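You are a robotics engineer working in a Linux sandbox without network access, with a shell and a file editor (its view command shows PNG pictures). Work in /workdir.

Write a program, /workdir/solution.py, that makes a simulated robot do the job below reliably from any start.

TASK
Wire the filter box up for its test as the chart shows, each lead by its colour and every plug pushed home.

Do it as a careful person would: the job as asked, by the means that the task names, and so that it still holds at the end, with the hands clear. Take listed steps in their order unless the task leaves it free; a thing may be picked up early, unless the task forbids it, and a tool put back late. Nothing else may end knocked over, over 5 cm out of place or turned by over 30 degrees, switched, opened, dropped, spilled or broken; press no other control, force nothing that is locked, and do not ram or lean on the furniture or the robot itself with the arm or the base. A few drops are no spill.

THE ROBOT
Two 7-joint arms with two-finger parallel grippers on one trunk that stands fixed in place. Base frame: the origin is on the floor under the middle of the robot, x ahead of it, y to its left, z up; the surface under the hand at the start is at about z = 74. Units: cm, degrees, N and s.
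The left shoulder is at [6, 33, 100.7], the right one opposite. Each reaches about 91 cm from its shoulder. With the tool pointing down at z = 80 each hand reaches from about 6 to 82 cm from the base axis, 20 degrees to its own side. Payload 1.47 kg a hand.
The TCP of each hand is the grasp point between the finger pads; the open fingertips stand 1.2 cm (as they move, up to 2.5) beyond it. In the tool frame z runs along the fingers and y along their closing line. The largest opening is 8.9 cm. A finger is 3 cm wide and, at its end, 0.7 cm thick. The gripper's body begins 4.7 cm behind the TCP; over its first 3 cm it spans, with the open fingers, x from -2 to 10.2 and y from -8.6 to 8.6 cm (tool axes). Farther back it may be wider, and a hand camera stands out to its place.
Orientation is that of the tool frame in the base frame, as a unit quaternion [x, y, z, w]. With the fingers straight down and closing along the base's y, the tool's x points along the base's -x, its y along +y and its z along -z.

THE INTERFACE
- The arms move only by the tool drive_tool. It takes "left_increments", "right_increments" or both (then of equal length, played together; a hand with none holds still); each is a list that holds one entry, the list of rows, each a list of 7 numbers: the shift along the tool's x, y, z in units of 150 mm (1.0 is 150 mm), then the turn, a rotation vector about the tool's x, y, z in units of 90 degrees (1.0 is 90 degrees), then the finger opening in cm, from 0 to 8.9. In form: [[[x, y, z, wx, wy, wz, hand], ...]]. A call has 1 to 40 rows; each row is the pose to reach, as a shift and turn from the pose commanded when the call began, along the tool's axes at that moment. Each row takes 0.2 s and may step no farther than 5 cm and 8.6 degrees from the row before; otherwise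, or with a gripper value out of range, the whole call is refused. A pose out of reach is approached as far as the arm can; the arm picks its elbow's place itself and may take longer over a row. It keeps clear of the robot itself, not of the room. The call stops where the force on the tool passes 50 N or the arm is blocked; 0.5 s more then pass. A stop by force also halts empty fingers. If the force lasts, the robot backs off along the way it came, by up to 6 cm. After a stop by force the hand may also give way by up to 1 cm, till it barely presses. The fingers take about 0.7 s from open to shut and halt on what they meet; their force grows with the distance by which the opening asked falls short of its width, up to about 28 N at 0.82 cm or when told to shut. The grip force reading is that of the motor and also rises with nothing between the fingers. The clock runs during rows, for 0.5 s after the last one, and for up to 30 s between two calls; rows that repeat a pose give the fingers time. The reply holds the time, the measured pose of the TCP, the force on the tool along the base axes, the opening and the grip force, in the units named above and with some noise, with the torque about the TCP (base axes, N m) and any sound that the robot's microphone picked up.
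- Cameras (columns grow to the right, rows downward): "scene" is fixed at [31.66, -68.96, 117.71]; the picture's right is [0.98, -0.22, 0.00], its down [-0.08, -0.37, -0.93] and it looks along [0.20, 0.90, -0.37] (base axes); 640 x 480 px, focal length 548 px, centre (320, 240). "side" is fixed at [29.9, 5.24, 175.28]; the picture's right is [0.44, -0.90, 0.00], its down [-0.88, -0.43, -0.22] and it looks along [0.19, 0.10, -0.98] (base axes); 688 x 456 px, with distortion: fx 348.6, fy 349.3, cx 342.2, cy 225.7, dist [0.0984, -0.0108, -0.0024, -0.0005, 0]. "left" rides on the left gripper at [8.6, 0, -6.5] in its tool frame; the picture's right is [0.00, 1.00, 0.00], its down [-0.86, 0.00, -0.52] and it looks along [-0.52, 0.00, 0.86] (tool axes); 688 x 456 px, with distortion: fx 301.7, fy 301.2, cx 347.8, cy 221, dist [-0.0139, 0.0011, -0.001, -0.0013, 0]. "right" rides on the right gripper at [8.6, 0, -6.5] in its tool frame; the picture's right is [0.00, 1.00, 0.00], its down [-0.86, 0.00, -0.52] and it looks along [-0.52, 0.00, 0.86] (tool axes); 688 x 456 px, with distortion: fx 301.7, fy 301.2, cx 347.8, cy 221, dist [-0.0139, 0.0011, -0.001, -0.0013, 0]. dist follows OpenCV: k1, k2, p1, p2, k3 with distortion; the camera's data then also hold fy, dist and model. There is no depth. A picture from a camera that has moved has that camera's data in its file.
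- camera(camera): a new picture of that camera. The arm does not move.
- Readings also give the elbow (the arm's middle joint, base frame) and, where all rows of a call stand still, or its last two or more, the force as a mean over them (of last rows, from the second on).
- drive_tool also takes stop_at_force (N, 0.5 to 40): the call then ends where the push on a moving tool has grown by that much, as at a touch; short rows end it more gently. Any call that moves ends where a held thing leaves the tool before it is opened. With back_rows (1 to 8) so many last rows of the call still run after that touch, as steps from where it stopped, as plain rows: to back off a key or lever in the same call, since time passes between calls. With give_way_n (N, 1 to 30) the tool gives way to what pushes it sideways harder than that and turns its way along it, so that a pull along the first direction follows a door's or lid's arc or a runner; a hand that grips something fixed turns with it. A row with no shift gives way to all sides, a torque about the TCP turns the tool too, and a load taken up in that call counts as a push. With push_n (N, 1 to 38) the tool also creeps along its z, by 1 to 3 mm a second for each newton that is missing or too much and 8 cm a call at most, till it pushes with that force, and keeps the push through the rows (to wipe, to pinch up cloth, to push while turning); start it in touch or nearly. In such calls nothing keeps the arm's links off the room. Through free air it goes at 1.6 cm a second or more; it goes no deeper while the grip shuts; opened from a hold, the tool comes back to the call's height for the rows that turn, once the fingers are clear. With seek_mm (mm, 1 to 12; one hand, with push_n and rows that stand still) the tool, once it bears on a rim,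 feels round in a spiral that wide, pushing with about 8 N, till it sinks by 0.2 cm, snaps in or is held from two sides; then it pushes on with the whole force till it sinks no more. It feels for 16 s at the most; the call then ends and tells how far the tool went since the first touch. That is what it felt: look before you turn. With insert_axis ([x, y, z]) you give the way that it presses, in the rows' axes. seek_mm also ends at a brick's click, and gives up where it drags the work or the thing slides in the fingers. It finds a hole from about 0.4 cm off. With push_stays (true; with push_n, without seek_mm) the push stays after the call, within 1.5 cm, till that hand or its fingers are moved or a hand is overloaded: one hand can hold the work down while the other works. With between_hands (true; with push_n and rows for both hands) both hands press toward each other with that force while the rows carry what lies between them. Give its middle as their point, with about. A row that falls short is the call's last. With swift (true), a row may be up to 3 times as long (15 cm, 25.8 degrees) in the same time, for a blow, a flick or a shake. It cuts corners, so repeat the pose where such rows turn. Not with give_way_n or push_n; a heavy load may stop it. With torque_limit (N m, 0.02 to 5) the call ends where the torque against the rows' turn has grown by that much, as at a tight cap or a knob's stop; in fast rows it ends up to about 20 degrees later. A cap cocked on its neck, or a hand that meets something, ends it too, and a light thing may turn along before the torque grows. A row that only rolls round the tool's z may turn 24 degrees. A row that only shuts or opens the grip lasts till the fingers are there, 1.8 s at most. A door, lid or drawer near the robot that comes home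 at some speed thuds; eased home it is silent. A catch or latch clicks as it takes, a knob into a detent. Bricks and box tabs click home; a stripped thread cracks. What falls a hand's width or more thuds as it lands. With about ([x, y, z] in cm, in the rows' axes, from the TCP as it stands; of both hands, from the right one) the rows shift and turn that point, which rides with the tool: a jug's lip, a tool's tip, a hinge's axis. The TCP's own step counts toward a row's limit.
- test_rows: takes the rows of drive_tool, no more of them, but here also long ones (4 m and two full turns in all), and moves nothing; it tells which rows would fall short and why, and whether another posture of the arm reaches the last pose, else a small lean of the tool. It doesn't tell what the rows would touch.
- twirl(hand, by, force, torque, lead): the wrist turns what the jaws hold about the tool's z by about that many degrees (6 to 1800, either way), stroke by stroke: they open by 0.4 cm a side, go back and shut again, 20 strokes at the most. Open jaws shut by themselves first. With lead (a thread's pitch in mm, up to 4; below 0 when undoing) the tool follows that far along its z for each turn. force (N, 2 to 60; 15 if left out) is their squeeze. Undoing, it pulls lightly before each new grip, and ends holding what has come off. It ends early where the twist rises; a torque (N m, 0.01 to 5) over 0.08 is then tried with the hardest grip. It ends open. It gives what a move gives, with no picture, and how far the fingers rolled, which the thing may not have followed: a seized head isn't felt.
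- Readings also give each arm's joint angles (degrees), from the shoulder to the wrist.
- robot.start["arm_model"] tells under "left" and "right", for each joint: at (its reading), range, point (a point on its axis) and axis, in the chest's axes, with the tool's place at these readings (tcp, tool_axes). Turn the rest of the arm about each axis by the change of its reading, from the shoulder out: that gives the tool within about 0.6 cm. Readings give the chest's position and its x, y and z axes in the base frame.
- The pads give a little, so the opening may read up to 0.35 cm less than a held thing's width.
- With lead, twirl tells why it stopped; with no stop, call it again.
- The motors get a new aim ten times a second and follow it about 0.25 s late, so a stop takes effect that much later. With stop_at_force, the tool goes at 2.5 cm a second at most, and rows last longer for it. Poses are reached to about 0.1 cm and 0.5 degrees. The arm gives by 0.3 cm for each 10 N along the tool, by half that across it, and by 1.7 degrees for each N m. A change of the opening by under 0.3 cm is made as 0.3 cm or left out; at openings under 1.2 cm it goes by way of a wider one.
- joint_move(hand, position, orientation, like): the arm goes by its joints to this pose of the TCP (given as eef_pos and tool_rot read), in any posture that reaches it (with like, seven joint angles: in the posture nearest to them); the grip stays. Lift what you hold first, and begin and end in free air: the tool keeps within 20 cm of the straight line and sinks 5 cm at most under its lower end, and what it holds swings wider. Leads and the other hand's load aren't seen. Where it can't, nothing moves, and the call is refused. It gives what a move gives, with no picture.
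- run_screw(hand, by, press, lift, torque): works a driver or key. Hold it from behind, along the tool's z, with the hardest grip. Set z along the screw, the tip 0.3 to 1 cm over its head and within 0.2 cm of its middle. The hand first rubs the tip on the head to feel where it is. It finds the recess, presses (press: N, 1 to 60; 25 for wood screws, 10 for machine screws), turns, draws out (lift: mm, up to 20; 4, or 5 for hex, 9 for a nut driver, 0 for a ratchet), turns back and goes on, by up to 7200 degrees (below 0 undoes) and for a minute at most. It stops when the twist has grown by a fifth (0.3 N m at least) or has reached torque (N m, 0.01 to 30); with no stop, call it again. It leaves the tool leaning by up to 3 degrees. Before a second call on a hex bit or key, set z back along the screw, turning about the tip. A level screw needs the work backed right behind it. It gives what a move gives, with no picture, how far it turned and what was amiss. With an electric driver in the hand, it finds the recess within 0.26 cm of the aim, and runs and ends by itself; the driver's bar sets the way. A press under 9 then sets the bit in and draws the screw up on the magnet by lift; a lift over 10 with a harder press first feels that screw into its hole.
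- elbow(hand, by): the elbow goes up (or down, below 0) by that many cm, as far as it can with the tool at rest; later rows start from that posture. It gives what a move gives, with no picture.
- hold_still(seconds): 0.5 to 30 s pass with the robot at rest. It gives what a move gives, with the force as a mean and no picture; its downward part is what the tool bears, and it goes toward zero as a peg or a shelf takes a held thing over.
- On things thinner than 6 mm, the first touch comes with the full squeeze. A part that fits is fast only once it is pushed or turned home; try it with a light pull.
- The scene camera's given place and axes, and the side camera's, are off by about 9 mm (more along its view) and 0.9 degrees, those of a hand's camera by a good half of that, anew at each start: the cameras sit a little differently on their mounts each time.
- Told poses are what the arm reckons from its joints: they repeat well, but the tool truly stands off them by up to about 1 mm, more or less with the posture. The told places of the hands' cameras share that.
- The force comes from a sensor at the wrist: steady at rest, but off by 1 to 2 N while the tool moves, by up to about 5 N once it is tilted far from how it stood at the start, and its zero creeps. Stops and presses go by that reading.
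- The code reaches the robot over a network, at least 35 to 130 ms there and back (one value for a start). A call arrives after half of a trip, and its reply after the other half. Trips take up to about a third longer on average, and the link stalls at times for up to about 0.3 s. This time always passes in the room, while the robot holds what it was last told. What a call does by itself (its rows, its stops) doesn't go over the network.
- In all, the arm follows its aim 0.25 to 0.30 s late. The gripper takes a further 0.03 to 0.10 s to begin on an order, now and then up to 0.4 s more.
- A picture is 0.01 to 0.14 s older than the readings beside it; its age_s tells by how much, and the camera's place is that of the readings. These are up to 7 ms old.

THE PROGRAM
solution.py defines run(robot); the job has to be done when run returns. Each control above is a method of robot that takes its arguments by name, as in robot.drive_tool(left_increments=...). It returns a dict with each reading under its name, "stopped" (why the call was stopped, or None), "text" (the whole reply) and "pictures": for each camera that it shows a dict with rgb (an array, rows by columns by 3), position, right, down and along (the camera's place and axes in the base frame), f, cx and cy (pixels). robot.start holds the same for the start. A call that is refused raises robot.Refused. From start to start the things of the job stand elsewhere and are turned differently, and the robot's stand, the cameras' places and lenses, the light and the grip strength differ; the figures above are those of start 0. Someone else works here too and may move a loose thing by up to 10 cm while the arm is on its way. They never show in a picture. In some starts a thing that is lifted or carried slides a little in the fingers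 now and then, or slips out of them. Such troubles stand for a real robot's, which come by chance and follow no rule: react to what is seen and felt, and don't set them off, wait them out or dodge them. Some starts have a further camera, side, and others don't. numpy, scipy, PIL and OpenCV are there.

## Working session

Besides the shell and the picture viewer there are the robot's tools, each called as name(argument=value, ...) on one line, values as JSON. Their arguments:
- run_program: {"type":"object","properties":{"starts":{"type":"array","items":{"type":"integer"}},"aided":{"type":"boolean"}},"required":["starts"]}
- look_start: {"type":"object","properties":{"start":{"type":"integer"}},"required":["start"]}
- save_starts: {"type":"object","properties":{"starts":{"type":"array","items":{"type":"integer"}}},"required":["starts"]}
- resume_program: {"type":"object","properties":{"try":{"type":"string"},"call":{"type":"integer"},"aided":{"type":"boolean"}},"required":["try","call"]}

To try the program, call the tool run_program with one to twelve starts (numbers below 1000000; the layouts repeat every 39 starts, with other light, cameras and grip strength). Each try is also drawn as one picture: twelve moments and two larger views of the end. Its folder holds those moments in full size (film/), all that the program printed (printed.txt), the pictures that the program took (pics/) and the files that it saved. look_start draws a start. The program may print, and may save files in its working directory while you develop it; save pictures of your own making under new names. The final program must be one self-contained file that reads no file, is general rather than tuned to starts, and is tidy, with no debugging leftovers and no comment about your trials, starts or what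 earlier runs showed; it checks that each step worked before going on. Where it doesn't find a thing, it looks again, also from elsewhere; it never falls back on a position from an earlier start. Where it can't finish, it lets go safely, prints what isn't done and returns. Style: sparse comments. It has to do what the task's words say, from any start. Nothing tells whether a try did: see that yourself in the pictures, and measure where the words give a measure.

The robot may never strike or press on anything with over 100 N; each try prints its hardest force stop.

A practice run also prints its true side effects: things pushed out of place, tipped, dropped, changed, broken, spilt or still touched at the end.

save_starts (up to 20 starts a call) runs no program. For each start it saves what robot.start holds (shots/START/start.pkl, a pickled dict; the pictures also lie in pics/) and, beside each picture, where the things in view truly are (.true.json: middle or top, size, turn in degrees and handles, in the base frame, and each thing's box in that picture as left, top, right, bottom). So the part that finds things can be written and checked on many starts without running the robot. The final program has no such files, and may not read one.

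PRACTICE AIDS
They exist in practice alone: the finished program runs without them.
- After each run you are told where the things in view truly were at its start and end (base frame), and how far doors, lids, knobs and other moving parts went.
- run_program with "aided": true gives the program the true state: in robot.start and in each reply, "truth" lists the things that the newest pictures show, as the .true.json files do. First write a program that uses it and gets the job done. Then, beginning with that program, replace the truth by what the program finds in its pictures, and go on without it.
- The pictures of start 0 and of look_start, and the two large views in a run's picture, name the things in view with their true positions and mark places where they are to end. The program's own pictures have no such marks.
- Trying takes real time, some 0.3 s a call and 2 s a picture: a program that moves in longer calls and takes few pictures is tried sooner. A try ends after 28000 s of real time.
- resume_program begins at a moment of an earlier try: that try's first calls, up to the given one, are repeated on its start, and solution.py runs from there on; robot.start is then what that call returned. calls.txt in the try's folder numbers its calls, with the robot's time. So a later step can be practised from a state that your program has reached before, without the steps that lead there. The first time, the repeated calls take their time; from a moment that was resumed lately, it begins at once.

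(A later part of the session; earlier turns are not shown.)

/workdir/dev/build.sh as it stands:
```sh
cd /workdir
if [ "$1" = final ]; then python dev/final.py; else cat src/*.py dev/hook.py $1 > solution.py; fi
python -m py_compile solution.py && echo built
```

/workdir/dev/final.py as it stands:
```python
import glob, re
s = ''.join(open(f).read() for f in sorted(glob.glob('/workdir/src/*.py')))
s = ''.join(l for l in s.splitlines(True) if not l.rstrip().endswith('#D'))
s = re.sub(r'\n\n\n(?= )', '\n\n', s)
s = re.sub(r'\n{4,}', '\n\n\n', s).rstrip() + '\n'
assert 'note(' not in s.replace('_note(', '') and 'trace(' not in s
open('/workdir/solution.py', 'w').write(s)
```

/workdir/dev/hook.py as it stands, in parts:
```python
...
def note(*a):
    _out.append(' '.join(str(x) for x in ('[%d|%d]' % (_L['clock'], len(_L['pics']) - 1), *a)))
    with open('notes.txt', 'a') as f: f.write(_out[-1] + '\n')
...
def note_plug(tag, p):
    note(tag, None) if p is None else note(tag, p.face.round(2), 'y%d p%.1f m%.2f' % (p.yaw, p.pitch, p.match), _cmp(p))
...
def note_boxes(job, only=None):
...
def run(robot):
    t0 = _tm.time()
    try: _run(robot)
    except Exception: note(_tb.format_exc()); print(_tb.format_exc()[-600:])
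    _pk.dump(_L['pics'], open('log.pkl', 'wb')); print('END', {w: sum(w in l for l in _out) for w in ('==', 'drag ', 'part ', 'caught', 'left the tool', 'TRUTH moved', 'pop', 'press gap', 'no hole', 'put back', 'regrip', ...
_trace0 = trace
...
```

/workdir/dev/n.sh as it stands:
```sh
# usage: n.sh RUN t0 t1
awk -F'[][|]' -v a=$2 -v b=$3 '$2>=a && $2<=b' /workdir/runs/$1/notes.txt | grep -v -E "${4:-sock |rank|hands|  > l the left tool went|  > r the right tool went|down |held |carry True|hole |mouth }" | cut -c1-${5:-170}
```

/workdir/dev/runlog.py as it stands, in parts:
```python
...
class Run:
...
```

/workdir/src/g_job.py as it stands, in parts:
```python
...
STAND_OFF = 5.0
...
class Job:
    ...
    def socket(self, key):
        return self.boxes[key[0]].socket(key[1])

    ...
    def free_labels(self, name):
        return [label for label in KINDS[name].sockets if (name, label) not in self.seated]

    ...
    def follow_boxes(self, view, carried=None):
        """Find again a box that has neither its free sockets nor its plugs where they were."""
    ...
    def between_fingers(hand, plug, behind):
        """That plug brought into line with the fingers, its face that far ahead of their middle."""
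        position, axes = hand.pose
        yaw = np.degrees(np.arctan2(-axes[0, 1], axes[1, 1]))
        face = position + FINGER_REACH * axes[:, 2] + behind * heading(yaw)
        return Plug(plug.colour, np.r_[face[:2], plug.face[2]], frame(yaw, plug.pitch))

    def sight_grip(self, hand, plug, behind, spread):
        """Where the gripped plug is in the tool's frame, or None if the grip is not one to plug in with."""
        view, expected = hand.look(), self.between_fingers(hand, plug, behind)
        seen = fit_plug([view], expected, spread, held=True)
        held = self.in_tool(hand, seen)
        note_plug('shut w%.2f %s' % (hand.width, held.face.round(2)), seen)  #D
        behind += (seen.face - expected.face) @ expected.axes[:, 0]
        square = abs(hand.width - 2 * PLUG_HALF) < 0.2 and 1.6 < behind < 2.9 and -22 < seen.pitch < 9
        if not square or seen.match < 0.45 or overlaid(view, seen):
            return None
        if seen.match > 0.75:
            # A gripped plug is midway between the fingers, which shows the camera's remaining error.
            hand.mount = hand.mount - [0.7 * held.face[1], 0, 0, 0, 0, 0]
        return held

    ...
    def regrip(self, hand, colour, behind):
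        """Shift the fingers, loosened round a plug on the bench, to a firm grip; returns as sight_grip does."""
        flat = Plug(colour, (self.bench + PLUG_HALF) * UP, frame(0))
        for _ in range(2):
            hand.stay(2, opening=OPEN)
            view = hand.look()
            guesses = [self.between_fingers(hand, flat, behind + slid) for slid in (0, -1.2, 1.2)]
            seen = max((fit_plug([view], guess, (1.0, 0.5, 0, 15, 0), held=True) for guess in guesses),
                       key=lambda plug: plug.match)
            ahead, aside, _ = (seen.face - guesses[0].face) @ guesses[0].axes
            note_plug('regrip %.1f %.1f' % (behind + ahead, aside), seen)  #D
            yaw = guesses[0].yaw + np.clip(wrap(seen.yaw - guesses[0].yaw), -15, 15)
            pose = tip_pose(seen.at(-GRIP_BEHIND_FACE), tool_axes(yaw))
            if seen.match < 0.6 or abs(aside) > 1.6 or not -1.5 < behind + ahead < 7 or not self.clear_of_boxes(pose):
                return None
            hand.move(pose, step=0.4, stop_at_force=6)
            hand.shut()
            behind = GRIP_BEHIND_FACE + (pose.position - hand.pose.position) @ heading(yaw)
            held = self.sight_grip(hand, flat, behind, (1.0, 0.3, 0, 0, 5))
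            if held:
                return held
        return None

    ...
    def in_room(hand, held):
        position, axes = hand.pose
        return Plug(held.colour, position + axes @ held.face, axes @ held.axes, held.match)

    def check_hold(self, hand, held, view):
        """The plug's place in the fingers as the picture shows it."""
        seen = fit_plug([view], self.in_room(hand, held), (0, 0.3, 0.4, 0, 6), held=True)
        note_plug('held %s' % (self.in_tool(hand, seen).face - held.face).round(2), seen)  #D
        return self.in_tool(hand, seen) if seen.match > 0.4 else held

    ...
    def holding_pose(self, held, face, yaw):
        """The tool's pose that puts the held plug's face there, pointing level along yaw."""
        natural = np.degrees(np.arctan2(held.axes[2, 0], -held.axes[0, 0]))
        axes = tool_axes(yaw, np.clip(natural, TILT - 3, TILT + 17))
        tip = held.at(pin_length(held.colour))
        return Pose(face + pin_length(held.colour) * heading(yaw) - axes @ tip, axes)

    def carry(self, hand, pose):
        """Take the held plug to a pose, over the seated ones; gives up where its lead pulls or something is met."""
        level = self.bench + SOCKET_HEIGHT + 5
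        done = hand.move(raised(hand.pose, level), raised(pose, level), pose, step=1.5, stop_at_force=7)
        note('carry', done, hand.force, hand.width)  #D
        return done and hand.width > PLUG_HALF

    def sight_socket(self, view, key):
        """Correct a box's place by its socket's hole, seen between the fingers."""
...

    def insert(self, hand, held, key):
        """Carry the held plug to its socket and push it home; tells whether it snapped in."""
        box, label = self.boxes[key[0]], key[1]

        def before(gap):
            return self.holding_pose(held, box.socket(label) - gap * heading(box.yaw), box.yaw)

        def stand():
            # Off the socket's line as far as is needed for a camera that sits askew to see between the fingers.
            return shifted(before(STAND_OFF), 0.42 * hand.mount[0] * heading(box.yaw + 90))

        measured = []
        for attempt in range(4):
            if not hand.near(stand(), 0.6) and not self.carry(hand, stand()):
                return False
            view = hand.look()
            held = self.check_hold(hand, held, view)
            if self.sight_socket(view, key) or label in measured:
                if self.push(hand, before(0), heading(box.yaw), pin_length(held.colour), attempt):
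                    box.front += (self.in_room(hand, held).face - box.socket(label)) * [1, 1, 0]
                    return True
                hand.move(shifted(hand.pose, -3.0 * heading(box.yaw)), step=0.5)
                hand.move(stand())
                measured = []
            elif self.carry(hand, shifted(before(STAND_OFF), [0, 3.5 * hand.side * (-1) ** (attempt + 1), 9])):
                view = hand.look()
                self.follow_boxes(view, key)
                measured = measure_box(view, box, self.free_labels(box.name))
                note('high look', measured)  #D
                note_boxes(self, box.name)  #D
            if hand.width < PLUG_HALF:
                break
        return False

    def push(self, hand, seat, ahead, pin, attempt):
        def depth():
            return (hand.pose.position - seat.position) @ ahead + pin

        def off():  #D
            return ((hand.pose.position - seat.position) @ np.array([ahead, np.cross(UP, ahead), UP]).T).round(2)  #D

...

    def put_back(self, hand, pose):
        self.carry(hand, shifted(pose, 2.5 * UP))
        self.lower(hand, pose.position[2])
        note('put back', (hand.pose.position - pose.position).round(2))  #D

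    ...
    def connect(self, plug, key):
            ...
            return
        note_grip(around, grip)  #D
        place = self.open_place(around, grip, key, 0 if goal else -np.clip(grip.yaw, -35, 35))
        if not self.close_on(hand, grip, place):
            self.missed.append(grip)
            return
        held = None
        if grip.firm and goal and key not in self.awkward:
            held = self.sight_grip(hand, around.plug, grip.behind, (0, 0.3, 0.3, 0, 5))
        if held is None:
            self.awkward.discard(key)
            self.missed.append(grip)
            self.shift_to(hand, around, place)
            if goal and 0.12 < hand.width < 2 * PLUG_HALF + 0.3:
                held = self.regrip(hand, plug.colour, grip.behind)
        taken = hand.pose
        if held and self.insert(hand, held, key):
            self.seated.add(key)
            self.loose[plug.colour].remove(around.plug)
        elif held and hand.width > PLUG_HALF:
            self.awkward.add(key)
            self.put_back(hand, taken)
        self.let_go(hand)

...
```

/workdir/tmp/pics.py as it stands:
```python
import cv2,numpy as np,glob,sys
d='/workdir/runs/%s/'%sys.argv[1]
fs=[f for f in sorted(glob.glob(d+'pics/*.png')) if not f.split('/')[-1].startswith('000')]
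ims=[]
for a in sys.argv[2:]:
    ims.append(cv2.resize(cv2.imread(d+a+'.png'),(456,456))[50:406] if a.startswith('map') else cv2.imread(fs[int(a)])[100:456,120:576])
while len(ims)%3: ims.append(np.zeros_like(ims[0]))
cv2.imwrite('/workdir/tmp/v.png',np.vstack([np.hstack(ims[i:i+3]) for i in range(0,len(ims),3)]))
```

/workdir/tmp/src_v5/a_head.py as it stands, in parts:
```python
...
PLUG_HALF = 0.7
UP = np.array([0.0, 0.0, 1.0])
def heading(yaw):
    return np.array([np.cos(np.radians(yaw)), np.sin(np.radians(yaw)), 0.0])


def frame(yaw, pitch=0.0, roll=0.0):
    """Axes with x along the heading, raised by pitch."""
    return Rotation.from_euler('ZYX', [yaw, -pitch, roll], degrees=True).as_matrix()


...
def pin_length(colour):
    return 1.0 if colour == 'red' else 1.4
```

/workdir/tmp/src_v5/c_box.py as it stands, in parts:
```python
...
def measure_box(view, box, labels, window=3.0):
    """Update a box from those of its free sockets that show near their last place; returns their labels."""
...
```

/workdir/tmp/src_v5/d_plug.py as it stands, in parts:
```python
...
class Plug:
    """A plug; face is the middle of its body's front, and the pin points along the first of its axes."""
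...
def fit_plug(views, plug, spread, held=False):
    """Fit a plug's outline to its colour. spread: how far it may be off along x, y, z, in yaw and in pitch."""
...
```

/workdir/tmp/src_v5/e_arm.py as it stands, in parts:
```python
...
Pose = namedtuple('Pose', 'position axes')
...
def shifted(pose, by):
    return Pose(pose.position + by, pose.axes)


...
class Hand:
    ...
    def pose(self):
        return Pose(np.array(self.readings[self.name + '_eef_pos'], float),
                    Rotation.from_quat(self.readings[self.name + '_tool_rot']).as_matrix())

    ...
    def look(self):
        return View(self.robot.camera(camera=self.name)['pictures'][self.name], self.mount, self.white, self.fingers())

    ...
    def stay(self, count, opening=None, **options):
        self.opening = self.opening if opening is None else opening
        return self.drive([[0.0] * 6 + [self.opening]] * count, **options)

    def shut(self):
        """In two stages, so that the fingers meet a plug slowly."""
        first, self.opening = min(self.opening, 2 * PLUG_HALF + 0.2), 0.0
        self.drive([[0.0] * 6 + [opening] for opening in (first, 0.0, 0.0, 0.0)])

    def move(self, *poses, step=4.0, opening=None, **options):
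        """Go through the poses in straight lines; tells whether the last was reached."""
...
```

View /workdir/runs/034_start2016/film.png

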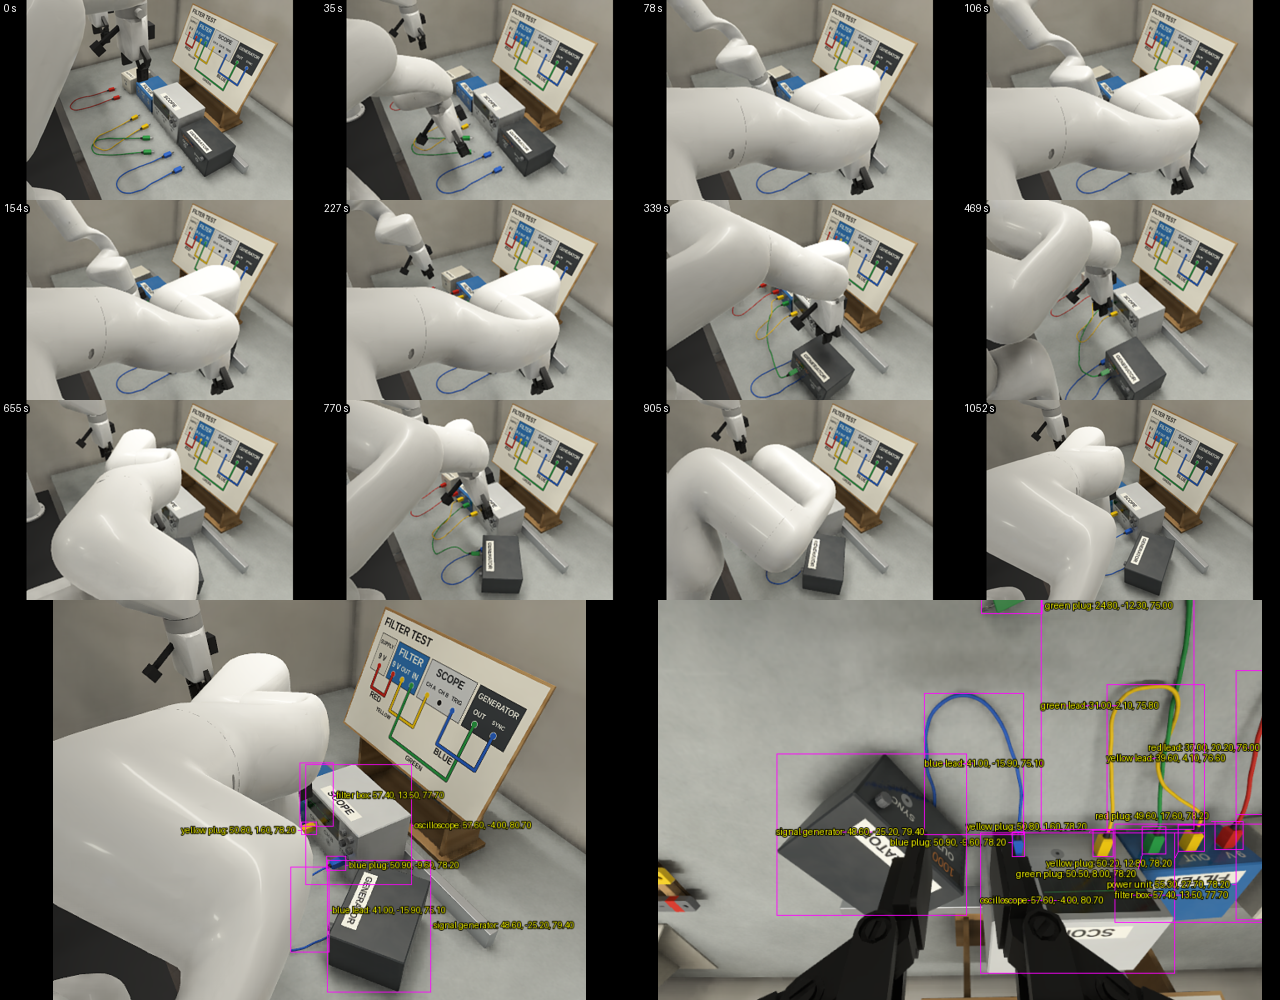

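```bash
cd /workdir && bash dev/n.sh 034_start2016 267 320 "rank|hands|sock " 400; grep -n -E "^ *(1[5-9][0-9])" runs/034_start2016/calls.txt | sed -n '1,30p' | cut -c1-150; python tmp/pics.py 034_start2016 41 42 43 44 45 46
```

```text
[267|41] down [ 0.09 -0.06  0.05] [-0.2  0.2  0.6]
[269|42] shut w1.40 [-1.74 -0.07  3.3 ] [ 41.02 -13.    74.3 ] y-66 p1.2 m0.91 
[277|42] carry True [-0.2  0.5  0.2] 1.4
[277|43] held [-0.01  0.05 -0.02] [ 46.92 -18.54  78.28] y0 p0.5 m0.91 
[277|43] hole -0.11 0.01 score 0.96
[282|43] mouth True 0.47 [-0.93 -0.    0.01] [ 0.1  0.2 -0.5]
[286|43] push 1.8 [ 0.4   0.08 -0.34] [-0.7  0.3 -0.5] 
[303|43]   > r the right tool went since the first touch: [0.0, -0.01, 0.26]
[303|43] seek 1.79 [ 0.39  0.06 -0.07] [-8.8  9.1 -7.6] 
[306|44] held [ 0.   -0.07  0.02] [ 46.94 -18.62  78.14] y0 p-0.3 m0.90 
[306|44] no hole
[311|44] carry True [ 2.8  1.1 -8.6] 1.48
[311|45] lost box generator ['OUT', 'SYNC'] None
[311|45] high look []
[311|45] box generator [ 52.01 -22.51  78.23] 0.3 
[313|45] carry False [ 0.2  2.9 -3.9] 1.48
[314|45] carry False [-1.4  2.9 -0.6] 1.48
[315|45] put back [  4.27 -10.5   13.12]
[319|45] NOT YET ('generator', 'OUT')
150:150 282.2 s drive_tool
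151:151 286.6 s drive_tool
152:152 303.9 s drive_tool
153:153 305.9 s drive_tool
154:154 306.7 s drive_tool
155:155 306.7 s camera
156:156 311.7 s drive_tool
157:157 311.8 s camera
158:158 313.3 s drive_tool
159:159 314.7 s drive_tool
160:160 315.7 s drive_tool
161:161 316.9 s drive_tool
162:162 318.3 s drive_tool
163:163 319.1 s drive_tool
164:164 321.1 s drive_tool
165:165 321.2 s camera
166:166 324.1 s drive_tool
167:167 324.1 s camera
168:168 325.8 s drive_tool
169:169 326.8 s drive_tool
170:170 328.4 s drive_tool
171:171 332.1 s drive_tool
172:172 333.5 s drive_tool
173:173 333.5 s camera
174:174 336.2 s drive_tool
175:175 336.3 s camera
176:176 338.8 s drive_tool
177:177 338.8 s camera
178:178 340.8 s drive_tool
179:179 340.9 s camera
```

View /workdir/tmp/v.png

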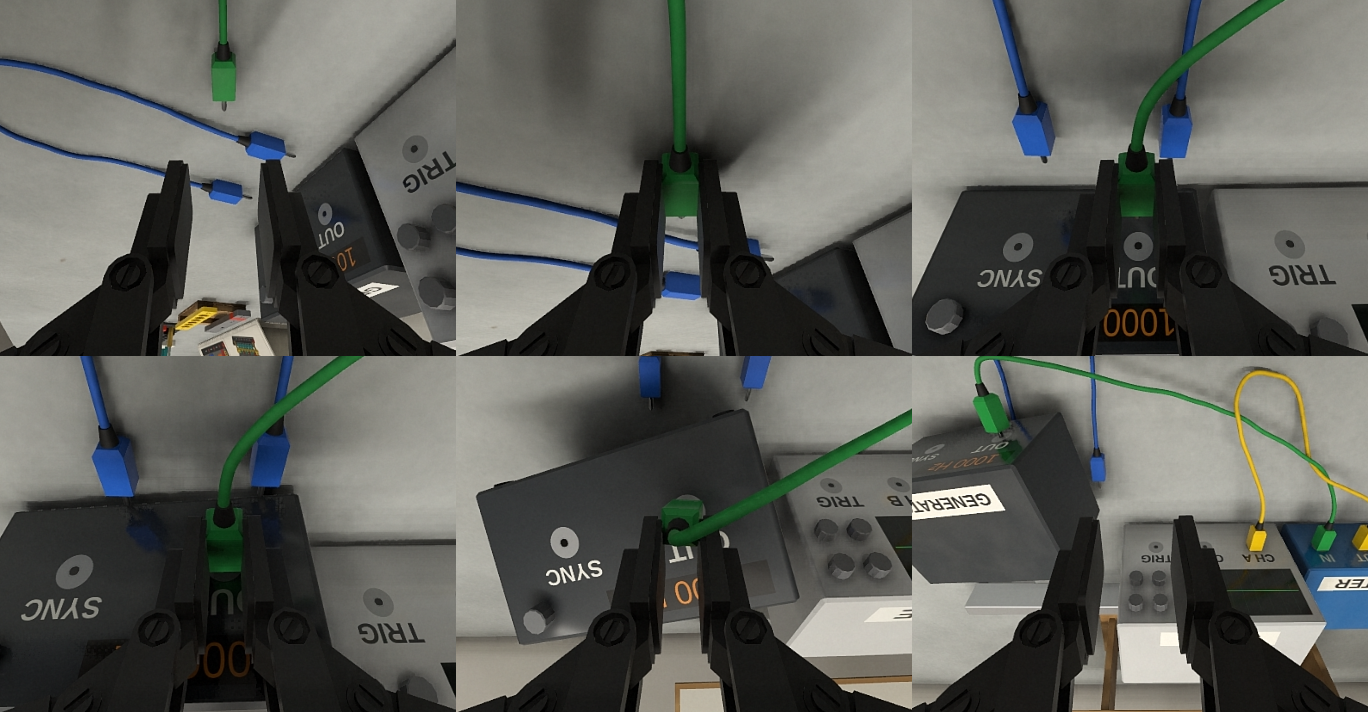

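```bash
cd /workdir && cat > dev/t9.py <<'E'
import re,glob,numpy as np
rows=[];fails=[]
for d in sorted(glob.glob('/workdir/runs/0[23]*')):
    if d.split('/')[-1]<'026': continue
    try: L=open(d+'/notes.txt').read().split('\n')
    except: continue
    bench=None;shut=None;reg=False;n=0
    for l in L:
        m=re.search(r'box filter \[([^]]*)\]',l)
        if m and bench is None: bench=float(m[1].split()[2])-4.2
        if '] == ' in l: shut=None;reg=False;n=0;key=l;solid=False
        if '] regrip' in l: reg=True
        if '] solid' in l: solid=True
        m=re.search(r'shut w(\S+) \[([^]]*)\] \[([^]]*)\] y\S+ p(\S+) m(\S+)',l)
        if m: shut=(np.array(m[2].split(),float),float(m[3].split()[2])-bench-0.7,float(m[4]),float(m[5]))
        m=re.search(r'\] (push|seek) (\S+) \[([^]]*)\](.*)',l)
        if m and shut:
            n+=1; off=np.array(m[3].split(),float)
            if 'snap' in m[4]: rows.append((reg,m[1]=='push',shut[1],shut[2],*off,n,solid))
            elif n%2==0: fails.append((d[-13:],l[:70],round(shut[1],2)))
R=np.array(rows,float); print(len(R),'n',np.bincount(R[:,7].astype(int)))
for reg in (0,1):
    r=R[(R[:,0]==reg)&(R[:,1]==1)]
    print('regrip',reg,len(r),'dz pct',np.percentile(r[:,2],[0,2,16,50,84,98,100]).round(2),'offx',np.percentile(r[:,4],[0,2,16,50,84,98,100]).round(2),'offz',np.percentile(r[:,6],[0,2,50,98,100]).round(2))
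    if not reg: print('corr',np.corrcoef(r[:,[2,3,4,6]].T).round(2), np.polyfit(r[:,2],r[:,4],1))
print(R[(R[:,0]==0)&(abs(R[:,2])>0.17)].round(2))
for f in fails: print(f)
E
python dev/t9.py
```

```text
508 n [  0 497  10   1]
regrip 0 342 dz pct [-0.27 -0.17 -0.1  -0.05  0.    0.05  0.11] offx [-0.16 -0.09  0.01  0.13  0.26  0.4   0.62] offz [-0.22 -0.16 -0.04  0.07  0.13]
corr [[ 1.   -0.14 -0.54  0.72]
 [-0.14  1.    0.05 -0.15]
 [-0.54  0.05  1.   -0.54]
 [ 0.72 -0.15 -0.54  1.  ]] [-1.27208241  0.07721914]
regrip 1 34 dz pct [-0.09 -0.08 -0.05 -0.04 -0.02  0.01  0.02] offx [-0.11 -0.07 -0.02  0.08  0.25  0.5   0.51] offz [-0.16 -0.15 -0.03  0.02  0.03]
[[ 0.    1.   -0.18 -0.7   0.35  0.02 -0.14  1.    0.  ]
 [ 0.    1.   -0.27 -0.1   0.16 -0.01 -0.1   1.    1.  ]
 [ 0.    1.   -0.19 -1.8   0.43 -0.09 -0.13  1.    0.  ]
 [ 0.    0.    0.2  -1.7  -0.4  -0.13  0.38  1.    0.  ]
 [ 0.    1.   -0.21 -0.9   0.43  0.05 -0.21  1.    0.  ]
 [ 0.    1.   -0.27 -0.1   0.46  0.12 -0.22  1.    1.  ]
 [ 0.    1.   -0.23 -1.    0.39  0.01 -0.16  1.    0.  ]]
('031_start1197', '[299|44] seek 2.06 [ 0.66 -0.33  0.14] [-6.1  5.9 -3.3] ', -0.01)
('031_start1197', '[322|47] push 2.51 [ 1.11  0.38 -0.28] [-2.7  0.4  0.6] ', -0.01)
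('031_start1197', '[336|48] push 2.41 [ 1.01  0.2  -0.16] [-2.  -0.3  0.3] ', -0.01)
('032_start2004', '[164|28] seek 1.42 [ 0.02 -0.14  0.08] [-11.2   3.5  10.2] ', -0.03)
('034_start2016', '[303|43] seek 1.79 [ 0.39  0.06 -0.07] [-8.8  9.1 -7.6] ', -0.43)
```

```bash
cd /workdir && bash dev/n.sh 031_start1197 255 400 "rank|hands|sock .*True|travel " 170; echo; bash dev/n.sh 032_start2004 125 200 "rank|hands|sock .*True|travel " 170
```

```text
[257|42] loose g(41,-13,-66) b(47,-17,-3) b(47,-24,-2)
[257|42] hover [ 40.94 -12.93  74.73] y-66 p0.0 m0.90 
[257|42] grip c0.0 turn 0 open 2.8 behind 1.9 screened 0 firm 1
[262|42] down [-0.06  0.01  0.04] [-0.1 -0.1  0.1]
[264|43] shut w1.39 [-1.84  0.07  2.91] [ 40.95 -12.88  74.72] y-66 p-1.4 m0.83 
[272|43] carry True [-0.2  0.4 -0.5] 1.39
[272|44] held [-0.   -0.02 -0.  ] [ 46.98 -18.45  78.2 ] y0 p1.0 m0.90 
[272|44] hole 0.01 -0.05 score 0.95
[277|44] mouth True 0.36 [-1.04  0.   -0.01] [-3.   2.1 -0.6]
[281|44] push 1.97 [0.57 0.01 0.05] [-3.1  1.1  1. ] 
[299|44]   > r the right tool went since the first touch: [0.1, -0.34, 0.09]
[299|44] seek 2.06 [ 0.66 -0.33  0.14] [-6.1  5.9 -3.3] 
[301|45] held [0.11 0.03 0.4 ] [ 46.9  -18.4   77.78] y0 p4.4 m0.90 
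[301|45] no hole
[306|45] carry True [ 0.1  0.2 -0.5] 1.39
[306|46] high look
[306|46] box generator [ 51.72 -23.15  78.23] 2.6 
[311|46] carry True [-0.1  0.1 -0.2] 1.39
[311|47] held [ 0.   -0.01  0.03] [ 46.52 -19.44  78.21] y2 p1.4 m0.89 
[311|47] hole 0.01 -0.03 score 0.96
[316|47] mouth True 0.5 [-0.9   0.02  0.02] [ 0.1  0.2 -0.1]
[320|47]   > r the right tool went since the first touch: [1.54, 0.48, -0.11] / stopped in row 3 (right hand): it sank and bears again, or is held from two sides; the com
[320|47] seek 2.49 [ 1.09  0.38 -0.26] [-1.   0.1  0. ] 
[322|47] push 2.51 [ 1.11  0.38 -0.28] [-2.7  0.4  0.6] 
[325|48] held [-0.02 -0.   -0.09] [ 46.49 -19.42  78.27] y2 p3.0 m0.89 
[325|48] hole 0.24 0.22 score 0.94
[330|48] mouth True 0.38 [-1.02 -0.02  0.07] [ 0.1 -0.1  0.1]
[334|48]   > r the right tool went since the first touch: [1.41, 0.24, -0.1] / stopped in row 3 (right hand): it sank and bears again, or is held from two sides; the comm
[334|48] seek 2.41 [ 1.01  0.2  -0.15] [-0.3  0.3  0. ] 
[336|48] push 2.41 [ 1.01  0.2  -0.16] [-2.  -0.3  0.3] 
[346|48] carry True [ 0.  -0.5 -0.1] 1.39
[348|48] put back [ 0.07 -0.02  0.17]
[350|48] NOT YET ('generator', 'OUT')
[359|49] loose g(42,-12,-38) b(47,-17,-3) b(47,-24,-3)
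[359|49] == ('generator', 'SYNC') blue [ 47.1 -23.9  74.7] -3 right ('generator', 'SYNC')
[363|50] loose g(42,-12,-38) b(47,-24,-2) b(47,-17,-3)
[363|50] hover [ 47.16 -23.69  74.73] y-2 p0.0 m0.93 
[363|50] grip c0.0 turn 0 open 2.8 behind 1.9 screened 0 firm 1
[368|50] down [ 0.04 -0.01  0.04] [ 0.2 -0.2  0. ]
[370|51] shut w1.39 [-1.86  0.05  2.87] [ 47.19 -23.64  74.66] y-2 p-0.6 m0.91 
[376|51] carry True [-0.2 -0.3 -0.4] 1.39
[376|52] held [ 0.   -0.02  0.01] [ 46.96 -26.21  78.32] y2 p0.6 m0.89 
[376|52] hole -0.13 0.07 score 0.95
[381|52] mouth False 0.25 [-1.15  0.05 -0.04] [-0.1  1.2 -0.3]
[384|52]   > r the right tool went since the first touch: [1.02, 0.09, 0.14] / stopped in row 3 (right hand): it sank and bears again, or is held from two sides; the comm
[384|52] seek 1.61 [0.21 0.07 0.09] [-0.6  0.7 -1. ] heard: snap
[393|53] loose g(42,-13,-40) b(47,-17,0)
[393|53] == ('generator', 'OUT') green [ 41.6 -12.6  74.7] -40 right ('generator', 'OUT')
[398|54] loose g(42,-13,-39) b(47,-17,-2)
[398|54] hover [ 41.57 -12.63  74.73] y-39 p0.0 m0.90 

[125|25] drag [1.  5.9 0.2] 0.2 [ 0.5  0.  -0.7]
[127|26] regrip 5.1 1.3 [ 48.34 -28.05  74.71] y-24 p0.0 m0.65 
[132|27] shut w1.41 [-2.57  0.03  3.2 ] [ 49.03 -28.31  74.68] y-24 p-0.9 m0.78 
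[140|27] carry True [ 0.4 -0.2 -0.6] 1.41
[140|28] held [-0.   -0.02 -0.05] [ 46.97 -19.45  78.27] y0 p7.4 m0.84 
[140|28] hole 0.06 -0.04 score 0.95
[144|28] mouth True 0.39 [-1.01 -0.06 -0.07] [-1.5  1.2 -1.2]
[147|28] push 0.97 [-0.43 -0.02 -0.06] [-1.2  0.3 -0.8] 
[164|28]   > r the right tool went since the first touch: [0.48, -0.1, 0.18]
[164|28] seek 1.42 [ 0.02 -0.14  0.08] [-11.2   3.5  10.2] 
[167|29] held [0.01 0.   0.08] [ 46.92 -19.5   77.97] y0 p1.8 m0.85 
[167|29] hole 0.15 -0.06 score 0.94
[172|29] mouth True 0.39 [-1.01 -0.08 -0.03] [-0.1  0.  -0.1]
[176|29]   > r the right tool went since the first touch: [1.29, 0.01, 0.32] / stopped in row 3 (right hand): it sank and bears again, or is held from two sides; the comm
[176|29] seek 2.06 [ 0.66 -0.04  0.17] [-1.2 -0.2  0.2] heard: snap
[185|30] loose r(44,20,34) r(48,15,35) y(48,1,-20) y(45,-6,-22) g(40,-17,1) g(40,-10,1)
[185|30] == ('filter', '9V') red [48.3 14.6 74.7] 35 left ('filter', '9V')
[190|31] loose r(48,15,37) r(44,20,34) y(48,1,-20) y(45,-6,-22) g(40,-17,1) g(40,-10,1)
[190|31] hover [48.28 14.64 74.71] y37 p0.0 m0.93 
[190|31] grip c0.0 turn 0 open 2.8 behind 1.9 screened 0 firm 1
[194|31] down [0.01 0.05 0.06] [-0.4 -0.1  0.2]
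[196|32] shut w1.41 [-1.83 -0.02  2.94] [48.28 14.68 74.68] y37 p-1.7 m0.86 
```

```bash
cd /workdir && for d in runs/02[6-9]* runs/03*; do [ -f $d/notes.txt ] && grep -E "\] (mouth|push|seek) " $d/notes.txt | awk -v d=${d##*/} '/mouth/{if(n>1)print d, s; n=0; s=$3" "$4; next}{n++; s=s" | "$2" "$3" "($0~/snap/?"SNAP":"-")} END{if(n>1)print d,s}'; done
```

```text
028_start780 True 0.28 | push 0.99 - | seek 1.54 SNAP
028_start782 True 0.23 | push 1.15 - | seek 1.35 SNAP
029_start45 True 0.35 | push 0.93 - | seek 1.76 SNAP
029_start54 False 0.18 | seek 0.65 - | push 1.07 SNAP
031_start1197 True 0.36 | push 1.97 - | seek 2.06 -
031_start1197 True 0.5 | seek 2.49 - | push 2.51 -
031_start1197 True 0.38 | seek 2.41 - | push 2.41 -
032_start2004 True 0.39 | push 0.97 - | seek 1.42 -
034_start2012 True 0.35 | push 0.77 - | seek 1.62 SNAP
034_start2014 True 0.32 | push 1.03 - | seek 1.62 SNAP
034_start2016 True 0.47 | push 1.8 - | seek 1.79 -
034_start2020 False 0.17 | seek 0.59 - | push 1.08 SNAP
```

```bash
cd /workdir && python - <<'E'
p='src/g_job.py'
s=open(p).read()
old=s[s.index("    def insert(self, hand, held, key):"):s.index("    def put_back(self")]
new='''    def insert(self, hand, held, key):
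        """Carry the held plug to its socket and push it in; tells whether it can be let go there."""
        box, label = self.boxes[key[0]], key[1]

        def before(gap):
            return self.holding_pose(held, box.socket(label) - gap * heading(box.yaw), box.yaw)

        def stand():
            # A camera that sits off the middle sees the socket between the fingers only from a little aside.
            return shifted(before(STAND_OFF), 0.42 * hand.mount[0] * heading(box.yaw + 90))

        measured = []
        for aside in (-3.5, 3.5, 0.0):
            if not self.carry(hand, stand()):
                return False
            view = hand.look()
            held = self.check_hold(hand, held, view)
            if self.sight_socket(view, key) or label in measured:
                break
            if not aside or not self.carry(hand, shifted(before(STAND_OFF), [0, aside * hand.side, 9])):
                return False
            view = hand.look()
            self.follow_boxes(view, key)
            measured = measure_box(view, box, self.free_labels(box.name))
            note('high look', measured)  #D
            note_boxes(self, box.name)  #D
        depth = self.push(hand, before(0), heading(box.yaw), pin_length(held.colour))
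        if 'snap' in hand.heard:
            box.front += (self.in_room(hand, held).face - box.socket(label)) * [1, 1, 0]
            self.seated.add(key)
        elif depth < 0.35 and hand.move(shifted(hand.pose, -3 * heading(box.yaw)), step=0.3, stop_at_force=3):
            return False
        else:
            # Drawing back a plug that sticks would drag its box along, so it is left to be gripped afresh.
            self.unsure.add(key)
            note('left in', key)  #D
        return True

    def push(self, hand, seat, ahead, pin):
        """Push straight or, where the pin meets the rim, feeling for the hole; returns how deep it is in."""
        def depth():
            return (hand.pose.position - seat.position) @ ahead + pin

        def off():  #D
            return ((hand.pose.position - seat.position) @ np.array([ahead, np.cross(UP, ahead), UP]).T).round(2)  #D

        hand.move(shifted(seat, -(pin + 0.6) * ahead), step=0.5, stop_at_force=8)
        hand.heard = ''
        rest = hand.force  #D
        free = hand.move(shifted(seat, -(pin - 0.45) * ahead), step=0.12, stop_at_force=5)
        note('mouth', free, round(depth(), 2), off(), (hand.force - rest).round(1))  #D
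        for feeling in (False, True) if free or depth() > 0.3 else (True, False):
            if hand.width < PLUG_HALF or 'snap' in hand.heard or depth() > pin + 0.2:
                break
            if feeling:
                hand.stay(3, push_n=18, seek_mm=6, insert_axis=(ahead @ hand.pose.axes).tolist())
            else:
                hand.move(shifted(hand.pose, (pin - depth() + 3.5) * ahead), step=0.15, stop_at_force=24)
            note('seek' if feeling else 'push', round(depth(), 2), off(), (hand.force - rest).round(1), hand.heard)  #D
        return depth()

'''
s=s.replace(old,new)
s=s.replace('''        if held and self.insert(hand, held, key):
            self.seated.add(key)
''','''        if held and self.insert(hand, held, key):
''')
s=s.replace("def sight_grip(self, hand, plug, behind, spread):","def sight_grip(self, hand, plug, behind):")
s=s.replace("seen = fit_plug([view], expected, spread, held=True)","seen = fit_plug([view], expected, (1.0, 0.3, 0, 0, 5), held=True)")
s=s.replace("self.sight_grip(hand, flat, behind, (1.0, 0.3, 0, 0, 5))","self.sight_grip(hand, flat, behind)")
s=s.replace("self.sight_grip(hand, around.plug, grip.behind, (0, 0.3, 0.3, 0, 5))","self.sight_grip(hand, around.plug, grip.behind)")
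s=s.replace("""note_plug('shut w%.2f %s' % (hand.width, held.face.round(2)), seen)  #D
        behind += (seen.face - expected.face) @ expected.axes[:, 0]
""","""behind += (seen.face - expected.face) @ expected.axes[:, 0]
        note_plug('shut w%.2f %s behind %.2f' % (hand.width, held.face.round(2), behind), seen)  #D
""")
open(p,'w').write(s)
E
cat > dev/t10.py <<'E'
# offline: 'behind' by the height-fixed fit, for all first grips in the logs
import re,glob
from runlog import *
out=[]
for d in sorted(glob.glob('/workdir/runs/03[1-4]*')):
    r=Run(d); L=open(d+'/notes.txt').read().split('\n'); reg=False
    for l in L:
        if '] == ' in l: reg=False; col=re.search(r'\) (\w+) \[',l)[1]
        if '] regrip' in l: reg=True
        m=re.search(r'\] (hover|solid) \[([^]]*)\] y(\S+) p(\S+)',l)
        if m: plug=Plug(col,np.array(m[2].split(),float),frame(float(m[3]),float(m[4])))
        m=re.search(r'behind (\S+) screened',l)
        if m: behind=float(m[1])
        m=re.search(r'\|(\d+)\] shut w(\S+) \[([^]]*)\] \[([^]]*)\] y\S+ p(\S+) m(\S+)',l)
        if m and not reg:
            k=int(m[1])
            class H: pose=Pose(*r.meta[k]['pose'])
            e=Job.between_fingers(H,plug,behind); s=fit_plug([r.view(k)],e,(1.0,0.3,0,0,5),held=True)
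            out.append((behind+(s.face-e.face)@e.axes[:,0],s.pitch,s.match,float(m[6]),float(m[5])))
            if not 1.6<out[-1][0]<2.9: print(d[-10:],l[:100],np.round(out[-1],2))
o=np.array(out); print(len(o)); print(np.percentile(o,[0,2,16,50,84,98,100],axis=0).round(2))
E
cd dev && python t10.py
```

```text
2_start782 [70|20] shut w1.39 [-1.79 -0.02  3.11] [47.06 -9.44 74.53] y-9 p-0.9 m0.77  [ 1.57 -1.91  0.75  0.77 -0.9 ]
2_start782 [151|30] shut w1.39 [-1.8  -0.02  3.09] [ 46.69 -15.89  74.51] y-21 p-1.0 m0.79  [ 1.57 -2.05  0.77  0.79 -1.  ]
_start2016 [269|42] shut w1.40 [-1.74 -0.07  3.3 ] [ 41.02 -13.    74.3 ] y-66 p1.2 m0.91  [ 1.13 -2.08  0.91  0.91  1.2 ]
272
[[  1.13 -19.18   0.65   0.66 -19.3 ]
 [  1.7   -2.85   0.73   0.73  -2.96]
 [  1.82  -1.76   0.81   0.81  -1.9 ]
 [  1.91  -1.38   0.86   0.86  -1.4 ]
 [  2.02  -0.91   0.89   0.89  -1.  ]
 [  2.25  -0.13   0.91   0.91  -0.5 ]
 [  2.42   0.84   0.93   0.93   1.2 ]]
```

```bash
cd /workdir && sed -i "s/'draw out', 'drawn')/'draw out', 'drawn', 'left in')/" dev/hook.py && bash dev/build.sh
```

```text
built
```

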